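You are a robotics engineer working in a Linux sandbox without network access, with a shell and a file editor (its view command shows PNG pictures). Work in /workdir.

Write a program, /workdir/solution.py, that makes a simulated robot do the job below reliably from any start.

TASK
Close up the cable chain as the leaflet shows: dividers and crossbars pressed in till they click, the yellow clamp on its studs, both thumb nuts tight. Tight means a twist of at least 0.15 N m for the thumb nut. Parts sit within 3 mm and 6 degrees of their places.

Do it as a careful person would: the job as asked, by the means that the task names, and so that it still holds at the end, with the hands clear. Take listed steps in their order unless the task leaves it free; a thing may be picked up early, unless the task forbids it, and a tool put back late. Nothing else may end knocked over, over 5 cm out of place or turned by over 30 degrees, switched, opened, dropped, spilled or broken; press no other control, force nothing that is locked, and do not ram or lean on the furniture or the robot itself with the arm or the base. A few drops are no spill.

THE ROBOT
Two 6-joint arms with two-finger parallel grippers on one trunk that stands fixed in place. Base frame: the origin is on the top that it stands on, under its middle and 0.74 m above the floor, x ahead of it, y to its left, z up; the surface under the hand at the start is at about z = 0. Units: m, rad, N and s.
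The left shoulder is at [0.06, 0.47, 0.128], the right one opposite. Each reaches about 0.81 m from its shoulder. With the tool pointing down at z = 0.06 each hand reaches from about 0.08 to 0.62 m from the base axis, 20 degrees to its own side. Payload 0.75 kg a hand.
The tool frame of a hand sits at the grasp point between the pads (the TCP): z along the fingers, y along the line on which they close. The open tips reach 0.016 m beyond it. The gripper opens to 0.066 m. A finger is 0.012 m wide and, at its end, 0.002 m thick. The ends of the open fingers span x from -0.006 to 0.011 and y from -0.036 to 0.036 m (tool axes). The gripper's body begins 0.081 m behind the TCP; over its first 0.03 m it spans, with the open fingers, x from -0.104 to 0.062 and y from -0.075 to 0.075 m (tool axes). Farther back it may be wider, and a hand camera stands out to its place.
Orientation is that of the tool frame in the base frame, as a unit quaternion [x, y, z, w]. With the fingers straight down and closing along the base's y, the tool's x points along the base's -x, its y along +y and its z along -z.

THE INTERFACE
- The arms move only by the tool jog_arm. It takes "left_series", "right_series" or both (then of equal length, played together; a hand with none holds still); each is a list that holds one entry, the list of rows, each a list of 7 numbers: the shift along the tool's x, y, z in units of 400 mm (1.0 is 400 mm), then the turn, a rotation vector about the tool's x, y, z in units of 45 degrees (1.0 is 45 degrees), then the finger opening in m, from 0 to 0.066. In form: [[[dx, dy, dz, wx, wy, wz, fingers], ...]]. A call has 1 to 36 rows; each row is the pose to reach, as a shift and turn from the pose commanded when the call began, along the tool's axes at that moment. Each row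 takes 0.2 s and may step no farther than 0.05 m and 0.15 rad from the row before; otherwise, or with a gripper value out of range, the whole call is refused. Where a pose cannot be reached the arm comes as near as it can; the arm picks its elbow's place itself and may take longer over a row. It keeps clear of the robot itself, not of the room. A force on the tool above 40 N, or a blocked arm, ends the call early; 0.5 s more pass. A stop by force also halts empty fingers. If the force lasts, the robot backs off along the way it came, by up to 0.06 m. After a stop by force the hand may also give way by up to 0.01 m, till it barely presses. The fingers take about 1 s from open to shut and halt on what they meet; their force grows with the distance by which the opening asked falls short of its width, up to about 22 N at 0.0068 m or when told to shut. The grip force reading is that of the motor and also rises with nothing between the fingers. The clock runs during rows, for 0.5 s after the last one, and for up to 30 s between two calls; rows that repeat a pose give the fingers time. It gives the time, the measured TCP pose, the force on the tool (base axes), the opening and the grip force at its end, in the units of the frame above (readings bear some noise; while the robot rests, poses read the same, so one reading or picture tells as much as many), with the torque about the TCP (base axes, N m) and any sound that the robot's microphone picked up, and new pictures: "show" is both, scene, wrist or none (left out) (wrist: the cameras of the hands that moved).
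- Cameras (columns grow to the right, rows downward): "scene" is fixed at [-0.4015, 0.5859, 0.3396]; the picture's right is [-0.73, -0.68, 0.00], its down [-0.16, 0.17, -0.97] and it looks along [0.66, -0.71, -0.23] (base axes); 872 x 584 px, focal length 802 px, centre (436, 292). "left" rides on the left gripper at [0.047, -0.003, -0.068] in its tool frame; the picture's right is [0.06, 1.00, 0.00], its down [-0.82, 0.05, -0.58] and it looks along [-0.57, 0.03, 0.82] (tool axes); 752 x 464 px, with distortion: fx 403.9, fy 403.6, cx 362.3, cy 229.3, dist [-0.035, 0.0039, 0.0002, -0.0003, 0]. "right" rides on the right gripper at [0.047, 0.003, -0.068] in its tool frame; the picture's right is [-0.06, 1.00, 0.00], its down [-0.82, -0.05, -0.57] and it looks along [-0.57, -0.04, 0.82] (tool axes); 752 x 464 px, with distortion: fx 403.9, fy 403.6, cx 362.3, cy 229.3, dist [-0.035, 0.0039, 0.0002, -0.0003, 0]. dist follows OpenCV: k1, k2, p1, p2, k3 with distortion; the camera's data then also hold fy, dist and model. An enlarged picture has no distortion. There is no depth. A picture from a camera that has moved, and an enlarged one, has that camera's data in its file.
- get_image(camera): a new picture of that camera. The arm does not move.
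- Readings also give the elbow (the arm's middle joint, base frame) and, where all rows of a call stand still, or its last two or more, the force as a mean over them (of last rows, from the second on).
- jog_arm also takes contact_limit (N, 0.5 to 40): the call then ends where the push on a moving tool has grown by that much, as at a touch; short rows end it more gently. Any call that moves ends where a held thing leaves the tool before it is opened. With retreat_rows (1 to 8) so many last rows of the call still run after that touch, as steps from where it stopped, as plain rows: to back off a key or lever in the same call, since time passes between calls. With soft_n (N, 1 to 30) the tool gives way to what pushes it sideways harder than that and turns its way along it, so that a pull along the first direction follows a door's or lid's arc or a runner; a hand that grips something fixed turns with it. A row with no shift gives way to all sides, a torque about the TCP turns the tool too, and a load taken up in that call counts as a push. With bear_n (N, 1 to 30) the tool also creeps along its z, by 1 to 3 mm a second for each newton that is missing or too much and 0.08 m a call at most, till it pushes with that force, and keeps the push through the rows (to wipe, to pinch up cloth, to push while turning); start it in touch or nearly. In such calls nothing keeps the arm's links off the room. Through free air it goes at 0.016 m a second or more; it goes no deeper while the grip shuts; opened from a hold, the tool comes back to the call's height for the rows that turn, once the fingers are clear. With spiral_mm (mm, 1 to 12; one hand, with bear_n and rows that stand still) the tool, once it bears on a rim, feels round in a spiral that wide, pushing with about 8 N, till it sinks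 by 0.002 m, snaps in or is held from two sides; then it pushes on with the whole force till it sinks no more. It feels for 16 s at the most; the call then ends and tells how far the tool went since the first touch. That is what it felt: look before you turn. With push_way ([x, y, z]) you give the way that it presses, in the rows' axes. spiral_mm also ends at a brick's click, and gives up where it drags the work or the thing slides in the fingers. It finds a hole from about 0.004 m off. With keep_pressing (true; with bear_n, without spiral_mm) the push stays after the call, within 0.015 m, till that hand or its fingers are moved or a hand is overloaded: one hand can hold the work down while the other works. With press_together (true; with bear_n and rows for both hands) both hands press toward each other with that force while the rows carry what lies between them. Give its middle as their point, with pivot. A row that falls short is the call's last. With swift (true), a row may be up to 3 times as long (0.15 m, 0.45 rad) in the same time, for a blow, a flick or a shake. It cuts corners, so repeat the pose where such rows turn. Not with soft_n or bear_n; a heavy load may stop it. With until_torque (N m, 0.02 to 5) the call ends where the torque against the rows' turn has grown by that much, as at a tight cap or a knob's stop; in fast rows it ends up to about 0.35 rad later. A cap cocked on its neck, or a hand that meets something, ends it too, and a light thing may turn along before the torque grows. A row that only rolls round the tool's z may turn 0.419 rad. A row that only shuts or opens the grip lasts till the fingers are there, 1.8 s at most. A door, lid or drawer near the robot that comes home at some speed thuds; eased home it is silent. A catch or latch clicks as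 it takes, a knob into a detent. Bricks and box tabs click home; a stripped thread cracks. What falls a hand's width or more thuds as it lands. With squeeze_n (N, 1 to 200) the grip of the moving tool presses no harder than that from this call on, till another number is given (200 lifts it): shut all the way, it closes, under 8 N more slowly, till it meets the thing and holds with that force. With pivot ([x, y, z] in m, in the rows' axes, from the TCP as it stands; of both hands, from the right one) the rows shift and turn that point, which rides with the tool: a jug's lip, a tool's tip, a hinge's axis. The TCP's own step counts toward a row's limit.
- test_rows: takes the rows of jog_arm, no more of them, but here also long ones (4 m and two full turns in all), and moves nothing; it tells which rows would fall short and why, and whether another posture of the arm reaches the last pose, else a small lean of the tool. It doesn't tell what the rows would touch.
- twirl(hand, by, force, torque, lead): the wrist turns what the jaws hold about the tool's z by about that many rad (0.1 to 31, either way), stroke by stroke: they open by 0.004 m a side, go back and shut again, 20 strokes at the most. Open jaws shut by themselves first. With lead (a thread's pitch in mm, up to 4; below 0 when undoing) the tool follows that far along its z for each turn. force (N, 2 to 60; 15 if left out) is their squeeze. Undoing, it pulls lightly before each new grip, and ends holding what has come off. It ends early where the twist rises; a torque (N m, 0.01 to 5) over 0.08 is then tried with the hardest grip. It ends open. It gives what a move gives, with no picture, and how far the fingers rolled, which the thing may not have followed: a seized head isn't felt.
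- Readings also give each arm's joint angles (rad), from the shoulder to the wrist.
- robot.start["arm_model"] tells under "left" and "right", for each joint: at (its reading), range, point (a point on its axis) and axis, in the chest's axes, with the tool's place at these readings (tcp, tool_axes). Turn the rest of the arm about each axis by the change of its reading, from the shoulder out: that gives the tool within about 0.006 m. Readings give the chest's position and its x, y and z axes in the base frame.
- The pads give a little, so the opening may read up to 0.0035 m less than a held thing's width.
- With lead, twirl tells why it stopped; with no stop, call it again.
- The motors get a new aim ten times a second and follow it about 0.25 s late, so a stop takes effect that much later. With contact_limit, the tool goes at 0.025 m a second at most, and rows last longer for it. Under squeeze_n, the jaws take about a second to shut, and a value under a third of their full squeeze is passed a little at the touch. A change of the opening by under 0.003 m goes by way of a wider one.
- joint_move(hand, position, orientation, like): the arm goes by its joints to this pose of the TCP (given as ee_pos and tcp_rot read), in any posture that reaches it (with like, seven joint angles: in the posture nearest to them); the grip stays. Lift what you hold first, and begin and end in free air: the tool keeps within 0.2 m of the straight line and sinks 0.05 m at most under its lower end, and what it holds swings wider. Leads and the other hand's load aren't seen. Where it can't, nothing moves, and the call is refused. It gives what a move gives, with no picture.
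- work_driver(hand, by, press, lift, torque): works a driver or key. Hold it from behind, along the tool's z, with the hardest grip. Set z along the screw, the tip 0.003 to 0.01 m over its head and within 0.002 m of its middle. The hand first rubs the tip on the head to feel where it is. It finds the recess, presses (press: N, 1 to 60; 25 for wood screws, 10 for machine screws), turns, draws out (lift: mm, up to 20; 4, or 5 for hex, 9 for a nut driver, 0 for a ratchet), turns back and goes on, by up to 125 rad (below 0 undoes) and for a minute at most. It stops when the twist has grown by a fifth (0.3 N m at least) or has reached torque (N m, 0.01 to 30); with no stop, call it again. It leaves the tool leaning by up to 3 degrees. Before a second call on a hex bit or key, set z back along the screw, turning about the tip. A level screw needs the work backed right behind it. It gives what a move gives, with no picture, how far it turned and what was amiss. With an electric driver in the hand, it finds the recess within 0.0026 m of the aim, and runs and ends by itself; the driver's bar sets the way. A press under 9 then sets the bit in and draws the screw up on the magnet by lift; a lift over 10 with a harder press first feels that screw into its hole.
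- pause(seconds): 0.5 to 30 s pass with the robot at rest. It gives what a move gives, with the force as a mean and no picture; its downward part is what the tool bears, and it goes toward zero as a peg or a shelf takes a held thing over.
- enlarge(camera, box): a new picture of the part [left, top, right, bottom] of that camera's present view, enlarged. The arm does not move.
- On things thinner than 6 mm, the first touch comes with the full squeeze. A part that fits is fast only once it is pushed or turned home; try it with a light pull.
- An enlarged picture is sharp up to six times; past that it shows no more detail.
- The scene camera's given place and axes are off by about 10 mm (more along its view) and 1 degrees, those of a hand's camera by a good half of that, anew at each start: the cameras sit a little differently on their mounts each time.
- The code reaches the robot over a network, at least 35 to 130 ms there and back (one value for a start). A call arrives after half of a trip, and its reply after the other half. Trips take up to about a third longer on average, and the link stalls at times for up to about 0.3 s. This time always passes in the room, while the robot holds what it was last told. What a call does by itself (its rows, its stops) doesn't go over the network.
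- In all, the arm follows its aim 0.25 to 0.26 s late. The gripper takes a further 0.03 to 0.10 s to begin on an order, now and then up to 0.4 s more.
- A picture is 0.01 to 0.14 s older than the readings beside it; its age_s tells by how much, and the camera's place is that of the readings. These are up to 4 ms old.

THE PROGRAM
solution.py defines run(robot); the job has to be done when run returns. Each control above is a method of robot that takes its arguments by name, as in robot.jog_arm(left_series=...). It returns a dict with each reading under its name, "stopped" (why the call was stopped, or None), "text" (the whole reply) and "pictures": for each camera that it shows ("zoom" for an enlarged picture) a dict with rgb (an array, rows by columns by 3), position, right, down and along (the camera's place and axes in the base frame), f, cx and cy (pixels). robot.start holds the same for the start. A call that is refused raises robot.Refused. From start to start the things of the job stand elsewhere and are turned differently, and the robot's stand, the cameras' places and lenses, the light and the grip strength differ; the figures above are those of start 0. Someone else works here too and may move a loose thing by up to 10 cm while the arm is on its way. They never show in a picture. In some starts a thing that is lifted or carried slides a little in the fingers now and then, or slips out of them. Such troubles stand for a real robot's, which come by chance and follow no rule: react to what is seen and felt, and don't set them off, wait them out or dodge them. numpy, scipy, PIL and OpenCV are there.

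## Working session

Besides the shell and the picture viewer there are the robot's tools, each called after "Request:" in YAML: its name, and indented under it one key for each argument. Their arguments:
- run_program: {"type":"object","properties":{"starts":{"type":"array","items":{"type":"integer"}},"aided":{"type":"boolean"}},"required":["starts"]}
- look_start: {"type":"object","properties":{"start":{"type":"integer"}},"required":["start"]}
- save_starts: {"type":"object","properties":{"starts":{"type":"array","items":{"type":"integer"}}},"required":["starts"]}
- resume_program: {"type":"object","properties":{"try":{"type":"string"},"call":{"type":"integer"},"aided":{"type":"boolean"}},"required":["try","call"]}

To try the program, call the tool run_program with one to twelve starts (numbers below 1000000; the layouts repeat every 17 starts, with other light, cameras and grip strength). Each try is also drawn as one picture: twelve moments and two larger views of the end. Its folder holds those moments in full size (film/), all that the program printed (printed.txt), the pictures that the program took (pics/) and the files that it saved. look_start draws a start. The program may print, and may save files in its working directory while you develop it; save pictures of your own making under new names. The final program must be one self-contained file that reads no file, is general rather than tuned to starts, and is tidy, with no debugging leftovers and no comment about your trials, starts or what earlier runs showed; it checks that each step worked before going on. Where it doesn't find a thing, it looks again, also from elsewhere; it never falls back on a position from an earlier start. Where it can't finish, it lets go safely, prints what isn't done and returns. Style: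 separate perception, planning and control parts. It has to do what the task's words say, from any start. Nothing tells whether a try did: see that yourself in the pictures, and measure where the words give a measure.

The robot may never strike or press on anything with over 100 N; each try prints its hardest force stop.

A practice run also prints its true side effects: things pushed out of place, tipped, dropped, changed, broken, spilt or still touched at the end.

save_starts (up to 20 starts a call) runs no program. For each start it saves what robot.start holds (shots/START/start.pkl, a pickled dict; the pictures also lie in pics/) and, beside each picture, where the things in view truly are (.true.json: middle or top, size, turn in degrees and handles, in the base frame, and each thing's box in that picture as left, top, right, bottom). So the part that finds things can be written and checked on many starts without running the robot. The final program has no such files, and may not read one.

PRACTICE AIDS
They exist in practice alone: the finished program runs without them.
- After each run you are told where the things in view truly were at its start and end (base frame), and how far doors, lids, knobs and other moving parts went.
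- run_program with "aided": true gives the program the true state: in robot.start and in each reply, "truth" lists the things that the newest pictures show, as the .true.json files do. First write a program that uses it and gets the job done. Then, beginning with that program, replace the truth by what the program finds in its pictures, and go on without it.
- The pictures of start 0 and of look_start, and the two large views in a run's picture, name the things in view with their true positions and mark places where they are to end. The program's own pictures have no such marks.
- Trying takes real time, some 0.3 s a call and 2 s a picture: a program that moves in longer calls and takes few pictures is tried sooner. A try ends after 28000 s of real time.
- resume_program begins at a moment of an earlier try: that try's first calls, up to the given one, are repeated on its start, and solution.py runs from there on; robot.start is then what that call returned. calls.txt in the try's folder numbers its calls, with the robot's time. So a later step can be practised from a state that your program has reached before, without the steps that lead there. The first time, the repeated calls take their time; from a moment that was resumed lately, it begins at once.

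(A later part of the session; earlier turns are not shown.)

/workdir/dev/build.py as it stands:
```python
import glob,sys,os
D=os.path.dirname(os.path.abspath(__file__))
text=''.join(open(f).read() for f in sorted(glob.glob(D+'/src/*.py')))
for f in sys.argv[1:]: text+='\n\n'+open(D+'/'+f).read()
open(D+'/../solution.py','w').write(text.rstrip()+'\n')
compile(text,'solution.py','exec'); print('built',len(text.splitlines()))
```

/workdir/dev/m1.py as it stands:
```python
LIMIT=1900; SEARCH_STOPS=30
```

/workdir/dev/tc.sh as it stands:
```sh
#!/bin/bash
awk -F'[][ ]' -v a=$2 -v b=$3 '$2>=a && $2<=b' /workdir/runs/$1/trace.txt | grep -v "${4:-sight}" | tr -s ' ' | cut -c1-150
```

```bash
cd /workdir/dev; cat src/i_skill.py
```

```text
# ======================================================================================
# Control: what one arm can do
# ======================================================================================

NUDGES = np.array([(0, 0), (0, 0), (0.9, 0), (-0.9, 0), (0, 0.9), (0, -0.9)]) * MM
SLIPS = [np.eye(4), shift(x=0.005), shift(x=-0.005), shift(z=0.005), turn(y=10), turn(y=-10)]
GRIP_SLACK = np.r_[2.5 * MM, 0.8 * MM, 2 * MM, np.radians([1.0, 3.0, 1.0])]
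PRESS_FORCES = (6, 10, 14, 19)
TIGHT, TIGHT_ENOUGH = 0.30, 0.22    # N m as read, which includes the friction of the wrist
THREAD_PITCH = 1 * MM
LOWEST_TIPS = 0.0425    # turning any lower, the fingers would meet the chain's end bracket


class Worker:
    """An arm with its camera. `load` is the part that it holds, `grip` its pose in the hand."""

    def __init__(self, arm, bench, planner):
        self.arm, self.eye, self.bench, self.planner = arm, Eye(arm), bench, planner
        self.load, self.grip = None, np.eye(4)

    def travel(self, hand):
        self.arm.move(*self.planner.route(self.arm, hand))

    def rise(self, height, step=0.03):
        self.arm.move(self.planner.drawn_in(self.arm, shift(z=height) @ self.arm.hand), step=step)

    def descend(self, hand):
        """Go down to a pose near by; close to the arm's own foot, from straight above."""
        above = [raised(hand, self.arm.fingertips[2])] if self.arm.folded else []
        self.arm.move(*above, hand, step=0.03)

    def look(self):
        """A new view, which also refreshes the calibration where it shows the station."""
        view = self.eye.shoot()
        self.bench.sight(view, [(self.load.kind.model, view.hand @ self.grip)] if self.load else [])
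        return view

    def feels(self, width):
        """Whether the shut fingers have something of about this width between them."""
        return max(width - 4 * MM, 1.2 * MM) < self.arm.gap < width + 2 * MM

    @property
    def holds_load(self):
        return self.load is not None and self.feels(self.load.kind.width(self.grip))

    def look_at(self, part, hand, opening):
        """See where a part is from above the pose at which the hand is to meet it."""
        if self.arm.has_drifted:
            self.arm.anchor()
        self.arm.opening = opening
        back = 0.025 + 0.08 * max(0.0, -hand[2, 0])
        self.travel(self.planner.viewpoint(self.arm, shift(z=0.07) @ hand, back))
        self.bench.find_again(self.look(), part, (24, 12, 5, 3))

    def approach(self, plan):
        """Go and look at a part. Tells whether it lies as the plan took it to."""
        part, before = plan.part, plan.part.placed
        part.failed_holds.append(plan.grasp)
        self.look_at(part, plan.grasp, plan.width + 2 * plan.margin)
        part.failed_holds.pop()
        return part.kind.alike(before, part.placed, 6 * MM, 8)

    def pick(self, plan):
        """Take a part that the hand has approached."""
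        arm, part, kind = self.arm, plan.part, plan.part.kind
        span = overlap(part, plan.grasp)
        part.failed_holds.append(plan.grasp)
        self.descend(shift(z=span + 0.012) @ plan.grasp)
        self.bench.find_again(self.look(), part, (14, 6, 3))
        if plan.margin < 4 * MM:
            arm.move(shift(z=span + 4 * MM) @ plan.grasp, step=0.03)
            tips = shift(*FINGERTIP)
            arm.aim(tips, shift(z=span) @ plan.grasp @ tips, 0.012)
            arm.sink((arm.hand - plan.grasp)[2, 3], 2)
        else:
            arm.move(shift(z=1 * MM) @ plan.grasp, step=0.015)
        if (arm.hand - plan.grasp)[2, 3] > 2 * MM and not arm.folded:
            arm.sink((arm.hand - plan.grasp)[2, 3])
        arm.relax(0.5)
        if apart(arm.hand, plan.grasp)[0] > 6 * MM:
            raise Mishap(f'the fingers do not get around the {kind.name}')
        sideways, _, deep, _, pitch, _ = twist_of(
            inverse(arm.hand) @ part.placed @ plan.turned @ inverse(plan.grip))
        arm.grip(0.0)
        if not self.feels(plan.width):
            raise Mishap(f'missed the {kind.name}')
        self.bench.loose.remove(part)
        self.load, self.grip = part, pose((sideways, 0, deep), (0, pitch, 0)) @ plan.grip
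        part.failed_holds, part.stuck = [], False
        self.bench.failed_lifts.append(part.placed[:3, 3])
        if (way := self.planner.way_out(part)).any():
            eased = shift(z=3 * MM) @ arm.hand
            arm.move(eased, shift(*way) @ eased, step=0.012)
        self.rise(0.02, step=0.012)
        if not self.holds_load:
            raise Mishap(f'the {kind.name} slipped out')
        self.bench.failed_lifts.pop()

    def take_over(self, giver, between, grip):
        """Grip the other hand's load, from a pose given relative to that hand."""
        arm, part, hand = self.arm, giver.load, giver.arm.hand @ between
        arm.opening = WIDE_OPEN
        self.travel(hand @ shift(z=-0.05))
        arm.move(hand, step=0.02)
        arm.move(hand)
        arm.grip(0.0)
        if not self.feels(part.kind.width(grip)):
            raise Mishap(f'missed the {part.kind.name} in the other hand')
        self.load, self.grip, giver.load = part, grip, None

    def back_off(self):
        """Open the fingers and draw them straight back."""
        self.arm.grip(WIDE_OPEN)
        self.arm.move(self.arm.hand @ shift(z=-0.06), step=0.02)

    def check_grip(self):
        """Measure in a new view how the load lies in the fingers."""
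        kind, view = self.load.kind, self.look()
        if not self.holds_load:
            raise Mishap(f'lost the {kind.name}')
        slack = np.kron(np.eye(2), np.abs(self.grip[:3, :3].T)) @ GRIP_SLACK
        slack[5] = kind.slack[5] if kind is NUTS else slack[5]
        tips = inverse(self.grip) @ shift(*FINGERTIP)
        fit = self.bench.fit(view, Part(kind, view.hand @ self.grip),
                             [tips @ slip @ inverse(tips) for slip in SLIPS], (36, 18, 8, 3), slack,
                             least=0.42)
        if fit is None:
            raise Mishap(f'cannot see the {kind.name} in the fingers')
        self.grip = inverse(view.hand) @ fit.placed

    def height_over(self, goal):
        return (self.arm.hand @ self.grip - goal)[2, 3]

    def holding_at(self, goal, height):
        """The hand's pose that holds the load at a height over a goal."""
        return shift(z=height) @ goal @ inverse(self.grip)

    def sinks_in(self, goal):
        """Lower the load gently for as long as it gives way. Tells whether it has gone in."""
        kind, before = self.load.kind, NEVER
        self.arm.sink(self.height_over(goal) - kind.touch + 3 * MM)
        while (height := self.height_over(goal)) < before - 0.8 * MM:
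            self.arm.sink(np.clip(height - kind.engaged + 2 * MM, 0, 3 * MM), 3)
            if self.height_over(goal) < kind.engaged:
                return True
            before = height
        return False

    def insert(self, goal):
        """Bring the load over its seat and lower it until it has gone in."""
        arm, kind = self.arm, self.load.kind
        foot = shift(z=kind.model.low[2])
        self.travel(self.holding_at(goal, kind.touch + 0.025))
        self.check_grip()
        for nudge in NUDGES:
            arm.move(self.holding_at(goal, kind.touch + 5 * MM), step=0.03)
            self.check_grip()
            if self.height_over(goal) < kind.touch + 1 * MM:
                self.rise(kind.touch + 4 * MM - self.height_over(goal))
            arm.aim(self.grip @ foot, shift(*nudge, kind.touch) @ goal @ foot, kind.radius)
            if self.sinks_in(goal):
                return
        raise Mishap(f'the {kind.name} does not go in')

    def withdraw(self, part):
        """Lift the fingers clear of a part."""
        self.rise(max(part.top + 8 * MM - self.arm.fingertips[2], 0.01), step=0.012)

    def release(self):
        """Let go of the load, which is a loose part from then on, and return it."""
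        part, self.load = self.load, None
        part.placed = self.arm.hand @ self.grip
        self.bench.loose.append(part)
        self.arm.relax(0.75)
        self.arm.grip(self.planner.release_opening(self.arm.hand, part, part.kind.width(self.grip)))
        self.withdraw(part)
        return part

    def lay_down(self, goal):
        """Put the load on the rack."""
        if self.load.kind is DIVIDERS and tilt(goal) < 1:
            self.insert(goal)
        else:
            self.travel(self.holding_at(goal, 0.02))
            self.check_grip()
            self.arm.move(self.holding_at(goal, 3 * MM), step=0.02)
        self.arm.sink(self.height_over(goal), 1)
        self.release()

    def put_away(self):
        """Put the load on the best free place of the rack."""
        kind = self.load.kind
        _, goal = self.planner.putting(self.arm, self.grip, kind, self.planner.spots(kind))
        if goal is None:
            raise Mishap(f'there is no place for the {kind.name}')
        self.lay_down(goal)

    def press(self):
        """Press down ever harder until something clicks."""
        for force in PRESS_FORCES:
            if not self.arm.ear.has_clicked:
                self.arm.sink(1 * MM, force)

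    def touch(self, hand):
        """Bring the shut fingertips down to a pose, where they meet something."""
        arm, over = self.arm, shift(z=8 * MM) @ hand
        arm.opening = 0.0
        if apart(arm.hand, over)[0] < 0.06 and arm.fingertips[2] > carry(over, FINGERTIP)[2]:
            arm.move(over, step=0.02)
        else:
            self.travel(over)
        arm.grip(0.0)
        tips = shift(*FINGERTIP)
        arm.aim(tips, hand @ tips, 0.005, tolerance=1.2 * MM)
        arm.sink((arm.hand - hand)[2, 3])

    def press_on(self, hand, part):
        """Press on a part with the shut fingertips at a pose."""
        self.touch(hand)
        if part.kind in CLICKING:
            self.press()
        else:
            self.arm.sink(1 * MM, 4)
        self.withdraw(part)

    def drag(self, hand, way, part):
        """Slide a part some way with the shut fingertips on its top."""
        self.touch(hand)
        self.arm.sink(1 * MM, 2)
        self.arm.slide(way, 3)
        part.placed = way @ part.placed
        self.withdraw(part)

    def inspect(self, part):
        """Step back from a part just worked on, and see where it is."""
        arm = self.arm
        above = raised(shift(z=5 * MM) @ arm.hand, WALL_TOP * MM + 0.02)
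        back = 0.035 if part.kind is CROSSBARS and arm.gap < MM else 0.006
        arm.opening = max(arm.opening, 0.04)
        arm.move(self.planner.drawn_in(arm, above),
                 self.planner.viewpoint(arm, shift(z=0.008) @ above, back), step=0.025)
        self.bench.find_again(self.look(), part, (16, 6, 3))

    def centre(self, start, height):
        """Bring the open fingers back around a nut at a height where they have strayed."""
        arm, tips = self.arm, shift(z=FINGERTIP[2])
        height = max(height + 1.5 * MM, LOWEST_TIPS + 2 * MM)
        hand = shift(z=height - (start @ tips)[2, 3]) @ start
        for _ in range(3):
            miss = (arm.hand @ tips - hand @ tips)[:3, 3]
            if np.linalg.norm(miss[:2]) < 2 * MM and LOWEST_TIPS - height < miss[2] < 2.5 * MM:
                return
            if miss[2] < 2 * MM:
                arm.move(shift(z=3.5 * MM) @ hand, step=0.02)
            arm.aim(tips, hand @ tips, 0.003, tolerance=0.7 * MM)
            arm.sink((arm.hand - hand)[2, 3])

    def tighten(self):
        """Turn on in small steps. Tells whether the nut is tight.

        A weak grip slides before the twist is high; then a lower one and some more steps will do.
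        """
        arm, twists = self.arm, []
        while len(twists) < 9 or max(twists) > TIGHT_ENOUGH:
            arm.must_play([arm.command + 0.08 * WRIST_ROLL] * 4)
            twists.append(arm.twist)
            if twists[-1] > TIGHT or max(twists[:-3], default=0) > TIGHT_ENOUGH:
                return True
        return False

    def screw(self, nut, start, stroke):
        """Run a nut down its stud in strokes that begin at the pose `start`, and tighten it."""
        arm, wide = self.arm, NUTS.spans[0] + 2 * RELEASE_MARGINS[0]
        arm.opening = wide
        self.travel(shift(z=0.03) @ start)
        self.bench.find_again(self.look(), nut, (16, 6, 3))
        arm.move(shift(z=8 * MM) @ start, step=0.02)
        turned, stiff = 0.0, False
        while turned < 70:
            self.centre(start, nut.placed[2, 3] - THREAD_PITCH * turned / (2 * np.pi))
            first = arm.joints[5]
            arm.grip(0.0)
            if not self.feels(NUTS.spans[0]):
                raise Mishap('the nut is not between the fingers')
            tight = stiff and self.tighten()
            stiff = not stiff and not arm.roll(stroke, pace=0.3, until_torque=0.15)
            if tight:
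                arm.relax()
            arm.grip(wide)
            if tight:
                return self.withdraw(nut)
            turned += max(arm.joints[5] - first, 1.0)
            if arm.fingertips[2] < LOWEST_TIPS:
                self.rise(3 * MM)
            if not arm.roll(first - arm.joints[5]):
                raise Mishap('the fingers catch on something beside the nut')
        raise Mishap('the nut does not get tight')
```

```bash
cd /workdir/dev; ./tc.sh 070_start271 296 325 "xxxx"; echo; ./tc.sh 070_start273 290 400 "sight"
```

```text
[296 422s p58] sink 8.2 0N tips [ 0.8 31. 56.8] F [-1.8 2. 1.3]
[297 423s p58] ! heard: snap
[297 423s p58] sink 1.0 6N tips [ 0.9 31. 54.1] F [-0.7 1.7 4.3]
[298 424s p58] move l off [-0.4 0.2 -2.2] bias [-0. -3. 1. -1. 1. -0.]
[298 424s p58] ===== crossbar [ 0. 90. 50.]
[299 424s p58] self-collision [-109.3 336.7 18.4]
[300 424s p58] approach left cost 2.2 margin 6 final True part [-109.7 333.2 5.5] hold [ 0. 6. -3.] yaw 90>0 lean 0
[301 430s p58] move l off [ 1.2 -0.7 1.2] bias [-1. -3. 2. -1. 0. -0.]
[302 430s p59] fit crossbar 0.79 255 at [-107.4 333.1 10.4] change [ 2.1 -0.1 5. 0.9 -2.9 0.1]
[303 431s p59] ! left hand out of reach, approached as far as the arm can: row 4 (row 4: the arm would meet the robot's body; short by 0.019 m and 0.0
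[304 432s p59] move l off [ 0.2 -0.3 18.7] bias [ 1. -4. -3. 1. 1. 0.]
[305 432s p60] fit crossbar 0.86 226 at [-107.4 334.9 10. ] change [-0. 1.8 -0.4 -1.6 0.4 0.1]
[306 433s p60] ! left hand out of reach, approached as far as the arm can: row 1 (row 1: the arm would meet the robot's body; short by 0.005 m and 0.0
[307 434s p60] MISHAP left arm is held up
[307 434s p60] RECOVER
[311 438s p60] move l off [-0.5 -0.5 -1. ] bias [ 0. -2. -0. 0. 0. 0.]
[311 438s p60] ===== crossbar [ 0. 90. 50.]
[312 438s p60] self-collision [-107.6 356.5 20.7]
[313 438s p60] self-collision [-107.5 313.5 21.3]
[314 438s p60] self-collision [-107.6 359.3 20.8]
[315 438s p60] self-collision [-107.5 310.7 21.5]
[316 438s p60] self-collision [-107.6 353.8 20. ]
[317 438s p60] self-collision [-107.5 316.2 20.6]
[318 438s p60] self-collision [-107.6 338.5 22.9]
[319 438s p60] self-collision [-107.6 331.5 23. ]
[320 438s p60] self-collision [-107.6 341.4 23.1]
[321 438s p60] self-collision [-107.6 328.7 23.2]
[322 438s p60] self-collision [-107.6 335.8 22.3]
[323 438s p60] self-collision [-107.6 334.3 22.3]
[324 438s p60] self-collision [-107.6 362.1 20.5]
[325 438s p60] self-collision [-107.5 307.9 21.2]

[292 432s p59] move l off [-0.4 -0.3 -1.1] bias [-0. -2. 1. 2. -1. -2.]
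[292 432s p59] picked gap 20.8 [-0.9 0. 1.3 0. -0.1 0. ]
[293 436s p59] move l off [-0.7 -0.6 0.2] bias [-1. -1. 1. 2. -1. -2.]
[294 436s p60] fit crossbar 0.93 297 at [-0.9 29.2 83.1] change [0.1 0.2 0.2 0.3 0. 0.3]
[295 438s p60] move l off [0.2 0.2 0.4] bias [-1. -0. -1. 2. -0. -2.]
[296 438s p61] fit crossbar 0.88 291 at [ 0.2 30.4 63.2] change [ 0. 0.1 0. -0.1 -0.2 -0. ]
[298 440s p61] aim 2 calls [ 0.4 -0.3 0.1]
[299 441s p61] sink 8.0 0N load [-0. 0.1 6.1 0.4 0.2 0.1] F [-2. 1.8 1.6]
[300 442s p61] sink 3.0 3N load [-0.7 0.3 1.8 0.8 0.4 0. ] F [ 0. -0.1 2.3]
[300 442s p61] release
[303 445s p61] move l off [-0.5 0.9 -1.5] bias [-1. -1. -2. 2. 2. -2.]
[303 445s p61] inspect
[304 446s p61] move l off [-0.7 1.3 -2.7] bias [-0. -2. -2. 2. 2. -2.]
[305 446s p62] fit crossbar 0.85 263 at [-0.1 30.2 52.6] change [-0.1 -0.6 0.8 -2.4 1.2 -0. ]
[305 446s p62] press_on
[306 448s p62] move l off [-0.4 0.1 -0.2] bias [-0. -3. 0. 2. -0. -2.]
[307 449s p62] aim 0 calls [-0.9 0.6 -0. ]
[308 450s p62] sink 7.9 0N tips [-0.5 30.4 57.1] F [-3.9 5.9 -0.1]
[309 451s p62] ! heard: snap
[309 451s p62] sink 1.0 6N tips [-0.5 30.4 54.8] F [ 1.2 -2.2 6.5]
[310 452s p62] move l off [ 0.1 -0.5 -1. ] bias [-0. -3. 1. 2. 0. -2.]
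[310 452s p62] ===== crossbar [ 0. 90. 50.]
[311 452s p62] self-collision [-220.9 331. 12.2]
[313 452s p62] self-collision [-220.2 328.4 11.5]
[314 452s p62] self-collision [-216.5 313.5 14.2]
[315 452s p62] approach left cost 2.7 margin 6 final True part [-215.1 310.3 1.2] hold [ 0. 6. -3.] yaw -75>0 lean 10
[316 458s p62] move l off [-0.7 -1.3 1.9] bias [-2. -3. 2. 2. -1. -2.]
[317 458s p63] fit crossbar 0.91 148 at [-215.1 311.7 3.2] change [ 0.5 1.4 1.9 -1.6 2.4 -0.1]
[318 460s p63] move l off [ 0.2 -0.8 0.8] bias [-2. -3. 3. 2. -2. -6.]
[319 460s p64] fit crossbar 1.00 275 at [-215.4 311.6 3.5] change [-0.3 -0.1 0.3 1.2 0.2 0.1]
[320 461s p64] move l off [-0. -0.7 0.5] bias [-2. -1. 3. 2. -1. -6.]
[322 463s p64] way out [ 3.7 -14.5 0. ]
[323 464s p64] move l off [-0.5 0. -0.4] bias [-2. -1. 2. 2. -1. -4.]
[324 466s p64] move l off [-0.2 0.2 -1.1] bias [-2. -4. 3. 2. -2. -4.]
[324 466s p64] picked gap 20.8 [0.2 0. 1.4 0. 0.3 0. ]
[325 470s p64] move l off [ 1.2 -0.1 0.9] bias [-1. -3. 3. 1. -2. -4.]
[326 470s p65] fit crossbar 0.88 246 at [ 0.4 89.5 84.5] change [-0.1 1.1 0.8 0. -0.5 0.3]
[327 471s p65] move l off [ 0.8 -0.7 0.5] bias [-1. -3. 5. 1. -2. -3.]
[328 471s p66] fit crossbar 0.86 211 at [ 0.5 89.1 63.3] change [ 0. 0.2 0.1 -0.3 -0.1 -0. ]
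[328 471s p66] aim 0 calls [-0.1 -0.3 -0.2]
[329 472s p66] sink 8.5 0N load [ 0.3 -0.6 8.8 0.2 0.1 -0.2] F [-5.3 3.5 4.3]
[330 473s p66] sink 3.0 3N load [ 0.6 -0.7 6.7 0.3 0.1 -0.2] F [-3.8 4.2 3.5]
[331 474s p66] sink 3.0 3N load [ 0.6 -0.5 5.8 0.4 0.2 -0.2] F [ 1.1 -1.1 7.2]
[332 475s p66] sink 3.0 3N load [ 0.6 -0.6 5.6 0.4 0.1 -0.2] F [-0.9 0.4 7.8]
[333 476s p66] move l off [ 0. 1.2 -2.8] bias [-1. -5. 5. 1. -2. -3.]
[334 476s p67] fit crossbar 0.80 246 at [ 0.2 91.5 60.6] change [-0. -0.1 0.4 -4.2 0.2 -0.2]
[336 478s p67] aim 2 calls [ 0.3 0.4 -0.3]
[337 479s p67] sink 6.4 0N load [ 0. 0.1 7.6 0.2 -4. -0.2] F [-1.4 0.5 3.6]
[338 480s p67] sink 3.0 3N load [ 0.1 0.2 6.2 0.3 -3.9 -0.2] F [ 0.8 -0.8 5.5]
[339 481s p67] sink 3.0 3N load [ 0.3 -0. 5.9 0.2 -4. -0.1] F [ 0.8 -1.8 6.4]
[340 482s p67] move l off [-1.2 1. 0.2] bias [-1. -3. 2. 1. -0. -0.]
[341 482s p68] fit crossbar 0.92 252 at [ 2.5 91. 63.1] change [-0. -3.4 0.2 -0.6 0.3 0. ]
[345 486s p68] aim 4 calls [ 0.2 -0.2 0.1]
[346 487s p68] sink 8.9 0N load [ 1.5 -0.1 8.4 0.1 -0.4 0.1] F [-3. 2.6 4.8]
[347 489s p68] sink 3.0 3N load [ 0.9 -0. 6.7 0.2 -0.1 0.1] F [-4.7 5.1 5.2]
[348 490s p68] sink 3.0 3N load [ 0.8 -0. 6.4 0.3 -0. 0.1] F [-2.6 2.1 4.7]
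[349 490s p68] move l off [-0.9 0.1 -0.9] bias [-0. -4. 2. 1. 1. -1.]
[350 490s p69] fit crossbar 0.80 242 at [ 0.2 90.2 61.8] change [-0. -1.3 -0.3 3.4 0.4 -0.1]
[351 492s p69] aim 1 calls [ 0.2 -0.4 -0.2]
[352 493s p69] sink 7.5 0N load [-0.4 0.1 5.9 0.3 3.9 -0.2] F [-1.2 2.3 2.1]
[353 494s p69] sink 3.0 3N load [-0.1 -0. 5. 0.3 3.9 -0.1] F [1.1 0.2 6.8]
[354 495s p69] sink 3.0 3N load [-0.2 0. 4.8 0.3 3.9 -0. ] F [ 2.1 -1.4 9.2]
[355 496s p69] move l off [ 0.5 -0.6 -0.4] bias [-1. -5. 4. 2. -1. -2.]
[356 496s p70] fit crossbar 0.92 232 at [ 0.7 89.4 62.3] change [-0. -0.2 -0. 0.6 0.3 0. ]
[358 498s p70] aim 2 calls [-0.4 -0.4 -0.1]
[359 499s p70] sink 7.8 0N load [-0. 0.4 7.8 0.4 1. 0. ] F [-2.9 2.6 2.6]
[360 500s p70] sink 3.0 3N load [-0. 0.4 7.7 0.4 1. 0. ] F [ 1.4 -1.8 7.1]
[361 501s p70] move l off [-0.2 -0.5 -0.8] bias [-2. -6. 4. 2. -1. -2.]
[362 501s p71] fit crossbar 0.87 230 at [ 0. 89.5 61.9] change [-0. -0.1 0. 0.1 0.1 -0. ]
[363 502s p71] aim 1 calls [0.2 0.3 0.1]
[364 503s p71] sink 7.4 0N load [ 0. -0.7 8.5 -0. 0.5 0. ] F [-0.8 1.1 1.5]
[365 504s p71] sink 3.0 3N load [ 0.1 -0.7 8.1 0. 0.5 0. ] F [-0.9 0.5 5. ]
[365 504s p71] MISHAP the crossbar does not go in
[365 504s p71] RECOVER
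[365 504s p71] lay_down
[366 507s p71] move l off [ 1.4 -0.4 2.4] bias [-1. -4. 2. 2. 1. -2.]
[367 507s p72] fit crossbar 0.90 222 at [-153.2 -44.4 36.3] change [ 0.1 4.6 -0.6 0.4 -0. 0.1]
[368 508s p72] move l off [0.8 0.1 1.6] bias [-1. -2. 1. 2. 3. -2.]
[369 510s p72] sink 4.6 1N load [0.3 1.2 0.4 0.3 0. 0.1] F [-2.7 6.1 3.7]
[369 510s p72] release
[372 512s p72] move l off [-0.4 1.1 -1.3] bias [-1. -3. 2. 2. 0. -2.]
[376 516s p72] move l off [ 0.1 0.3 -2.5] bias [ 0. -2. -0. 0. -0. 0.]
[376 516s p72] ===== crossbar [ 0. 90. 50.]
[376 516s p72] approach left cost 1.3 margin 6 final True part [-149.7 -42.8 15.4] hold [-0. 24. -5.] yaw -180>0 lean 0
[377 524s p72] move l off [0.9 0.2 1.8] bias [ 0. -2. 0. 0. -0. -0.]
[378 524s p73] fit crossbar 0.71 188 at [-149.4 -41.8 15.3] change [ 1. -0.3 -0.1 -0.1 -0.4 0.1]
[379 526s p73] move l off [-0.6 -0.8 2.3] bias [-1. -2. -1. 0. 1. -1.]
[380 526s p74] fit crossbar 0.69 218 at [-149.5 -41.7 15.4] change [ 0.1 0.1 0.1 -0.2 -0.4 0. ]
[381 527s p74] move l off [ 1.1 -0.8 2.3] bias [-1. -1. 0. 0. 1. -1.]
[382 528s p74] sink 3.3 0N tips [-124.6 -41.9 11.4] F [-3.2 5.1 2.6]
[385 532s p74] move l off [ 0. 1.3 -1.9] bias [-1. -1. -1. 0. 1. -1.]
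[385 532s p74] picked gap 20.8 [-0.8 0. 0.8 0. 0. 0. ]
[386 539s p74] move l off [ 0.9 -1.6 2.1] bias [-1. -1. 3. 0. -1. -2.]
[387 539s p75] fit crossbar 0.72 265 at [ 0.4 88. 85.4] change [-0.2 0.3 0.3 -0.2 0.2 -0.2]
[388 541s p75] move l off [ 0. -0.1 0.9] bias [-1. -0. 2. 0. 0. -2.]
[389 541s p76] fit crossbar 0.84 271 at [ 0. 90. 63.5] change [ 0.1 0. -0.1 0. -0.8 0. ]
[392 544s p76] aim 3 calls [0. 0.4 0.2]
[393 545s p76] sink 8.5 0N load [0.2 0.1 5. 1.3 0.2 0.1] F [-1.4 0.2 0.5]
[394 546s p76] sink 3.0 3N load [-0.3 0. 1.1 1.5 0.5 0. ] F [-1.2 1.4 3.8]
[394 546s p76] release
[397 549s p76] move l off [-0.2 0.6 -2.7] bias [-1. -2. 2. 0. -1. -2.]
[397 549s p76] inspect
[398 550s p76] move l off [-1.3 1.7 -2.6] bias [-1. -2. 2. 0. 0. -2.]
[399 550s p77] fit crossbar 0.70 170 at [-0.7 90. 53. ] change [ 0. 0.4 1.9 -3.1 1.4 -0.3]
[399 550s p77] press_on
[400 553s p77] move l off [0.6 0.5 0.4] bias [-0. -3. 3. 0. -1. -1.]
```

```bash
cd /workdir/dev; python3 build.py spy.py m1.py
```

```text
built 2590
```

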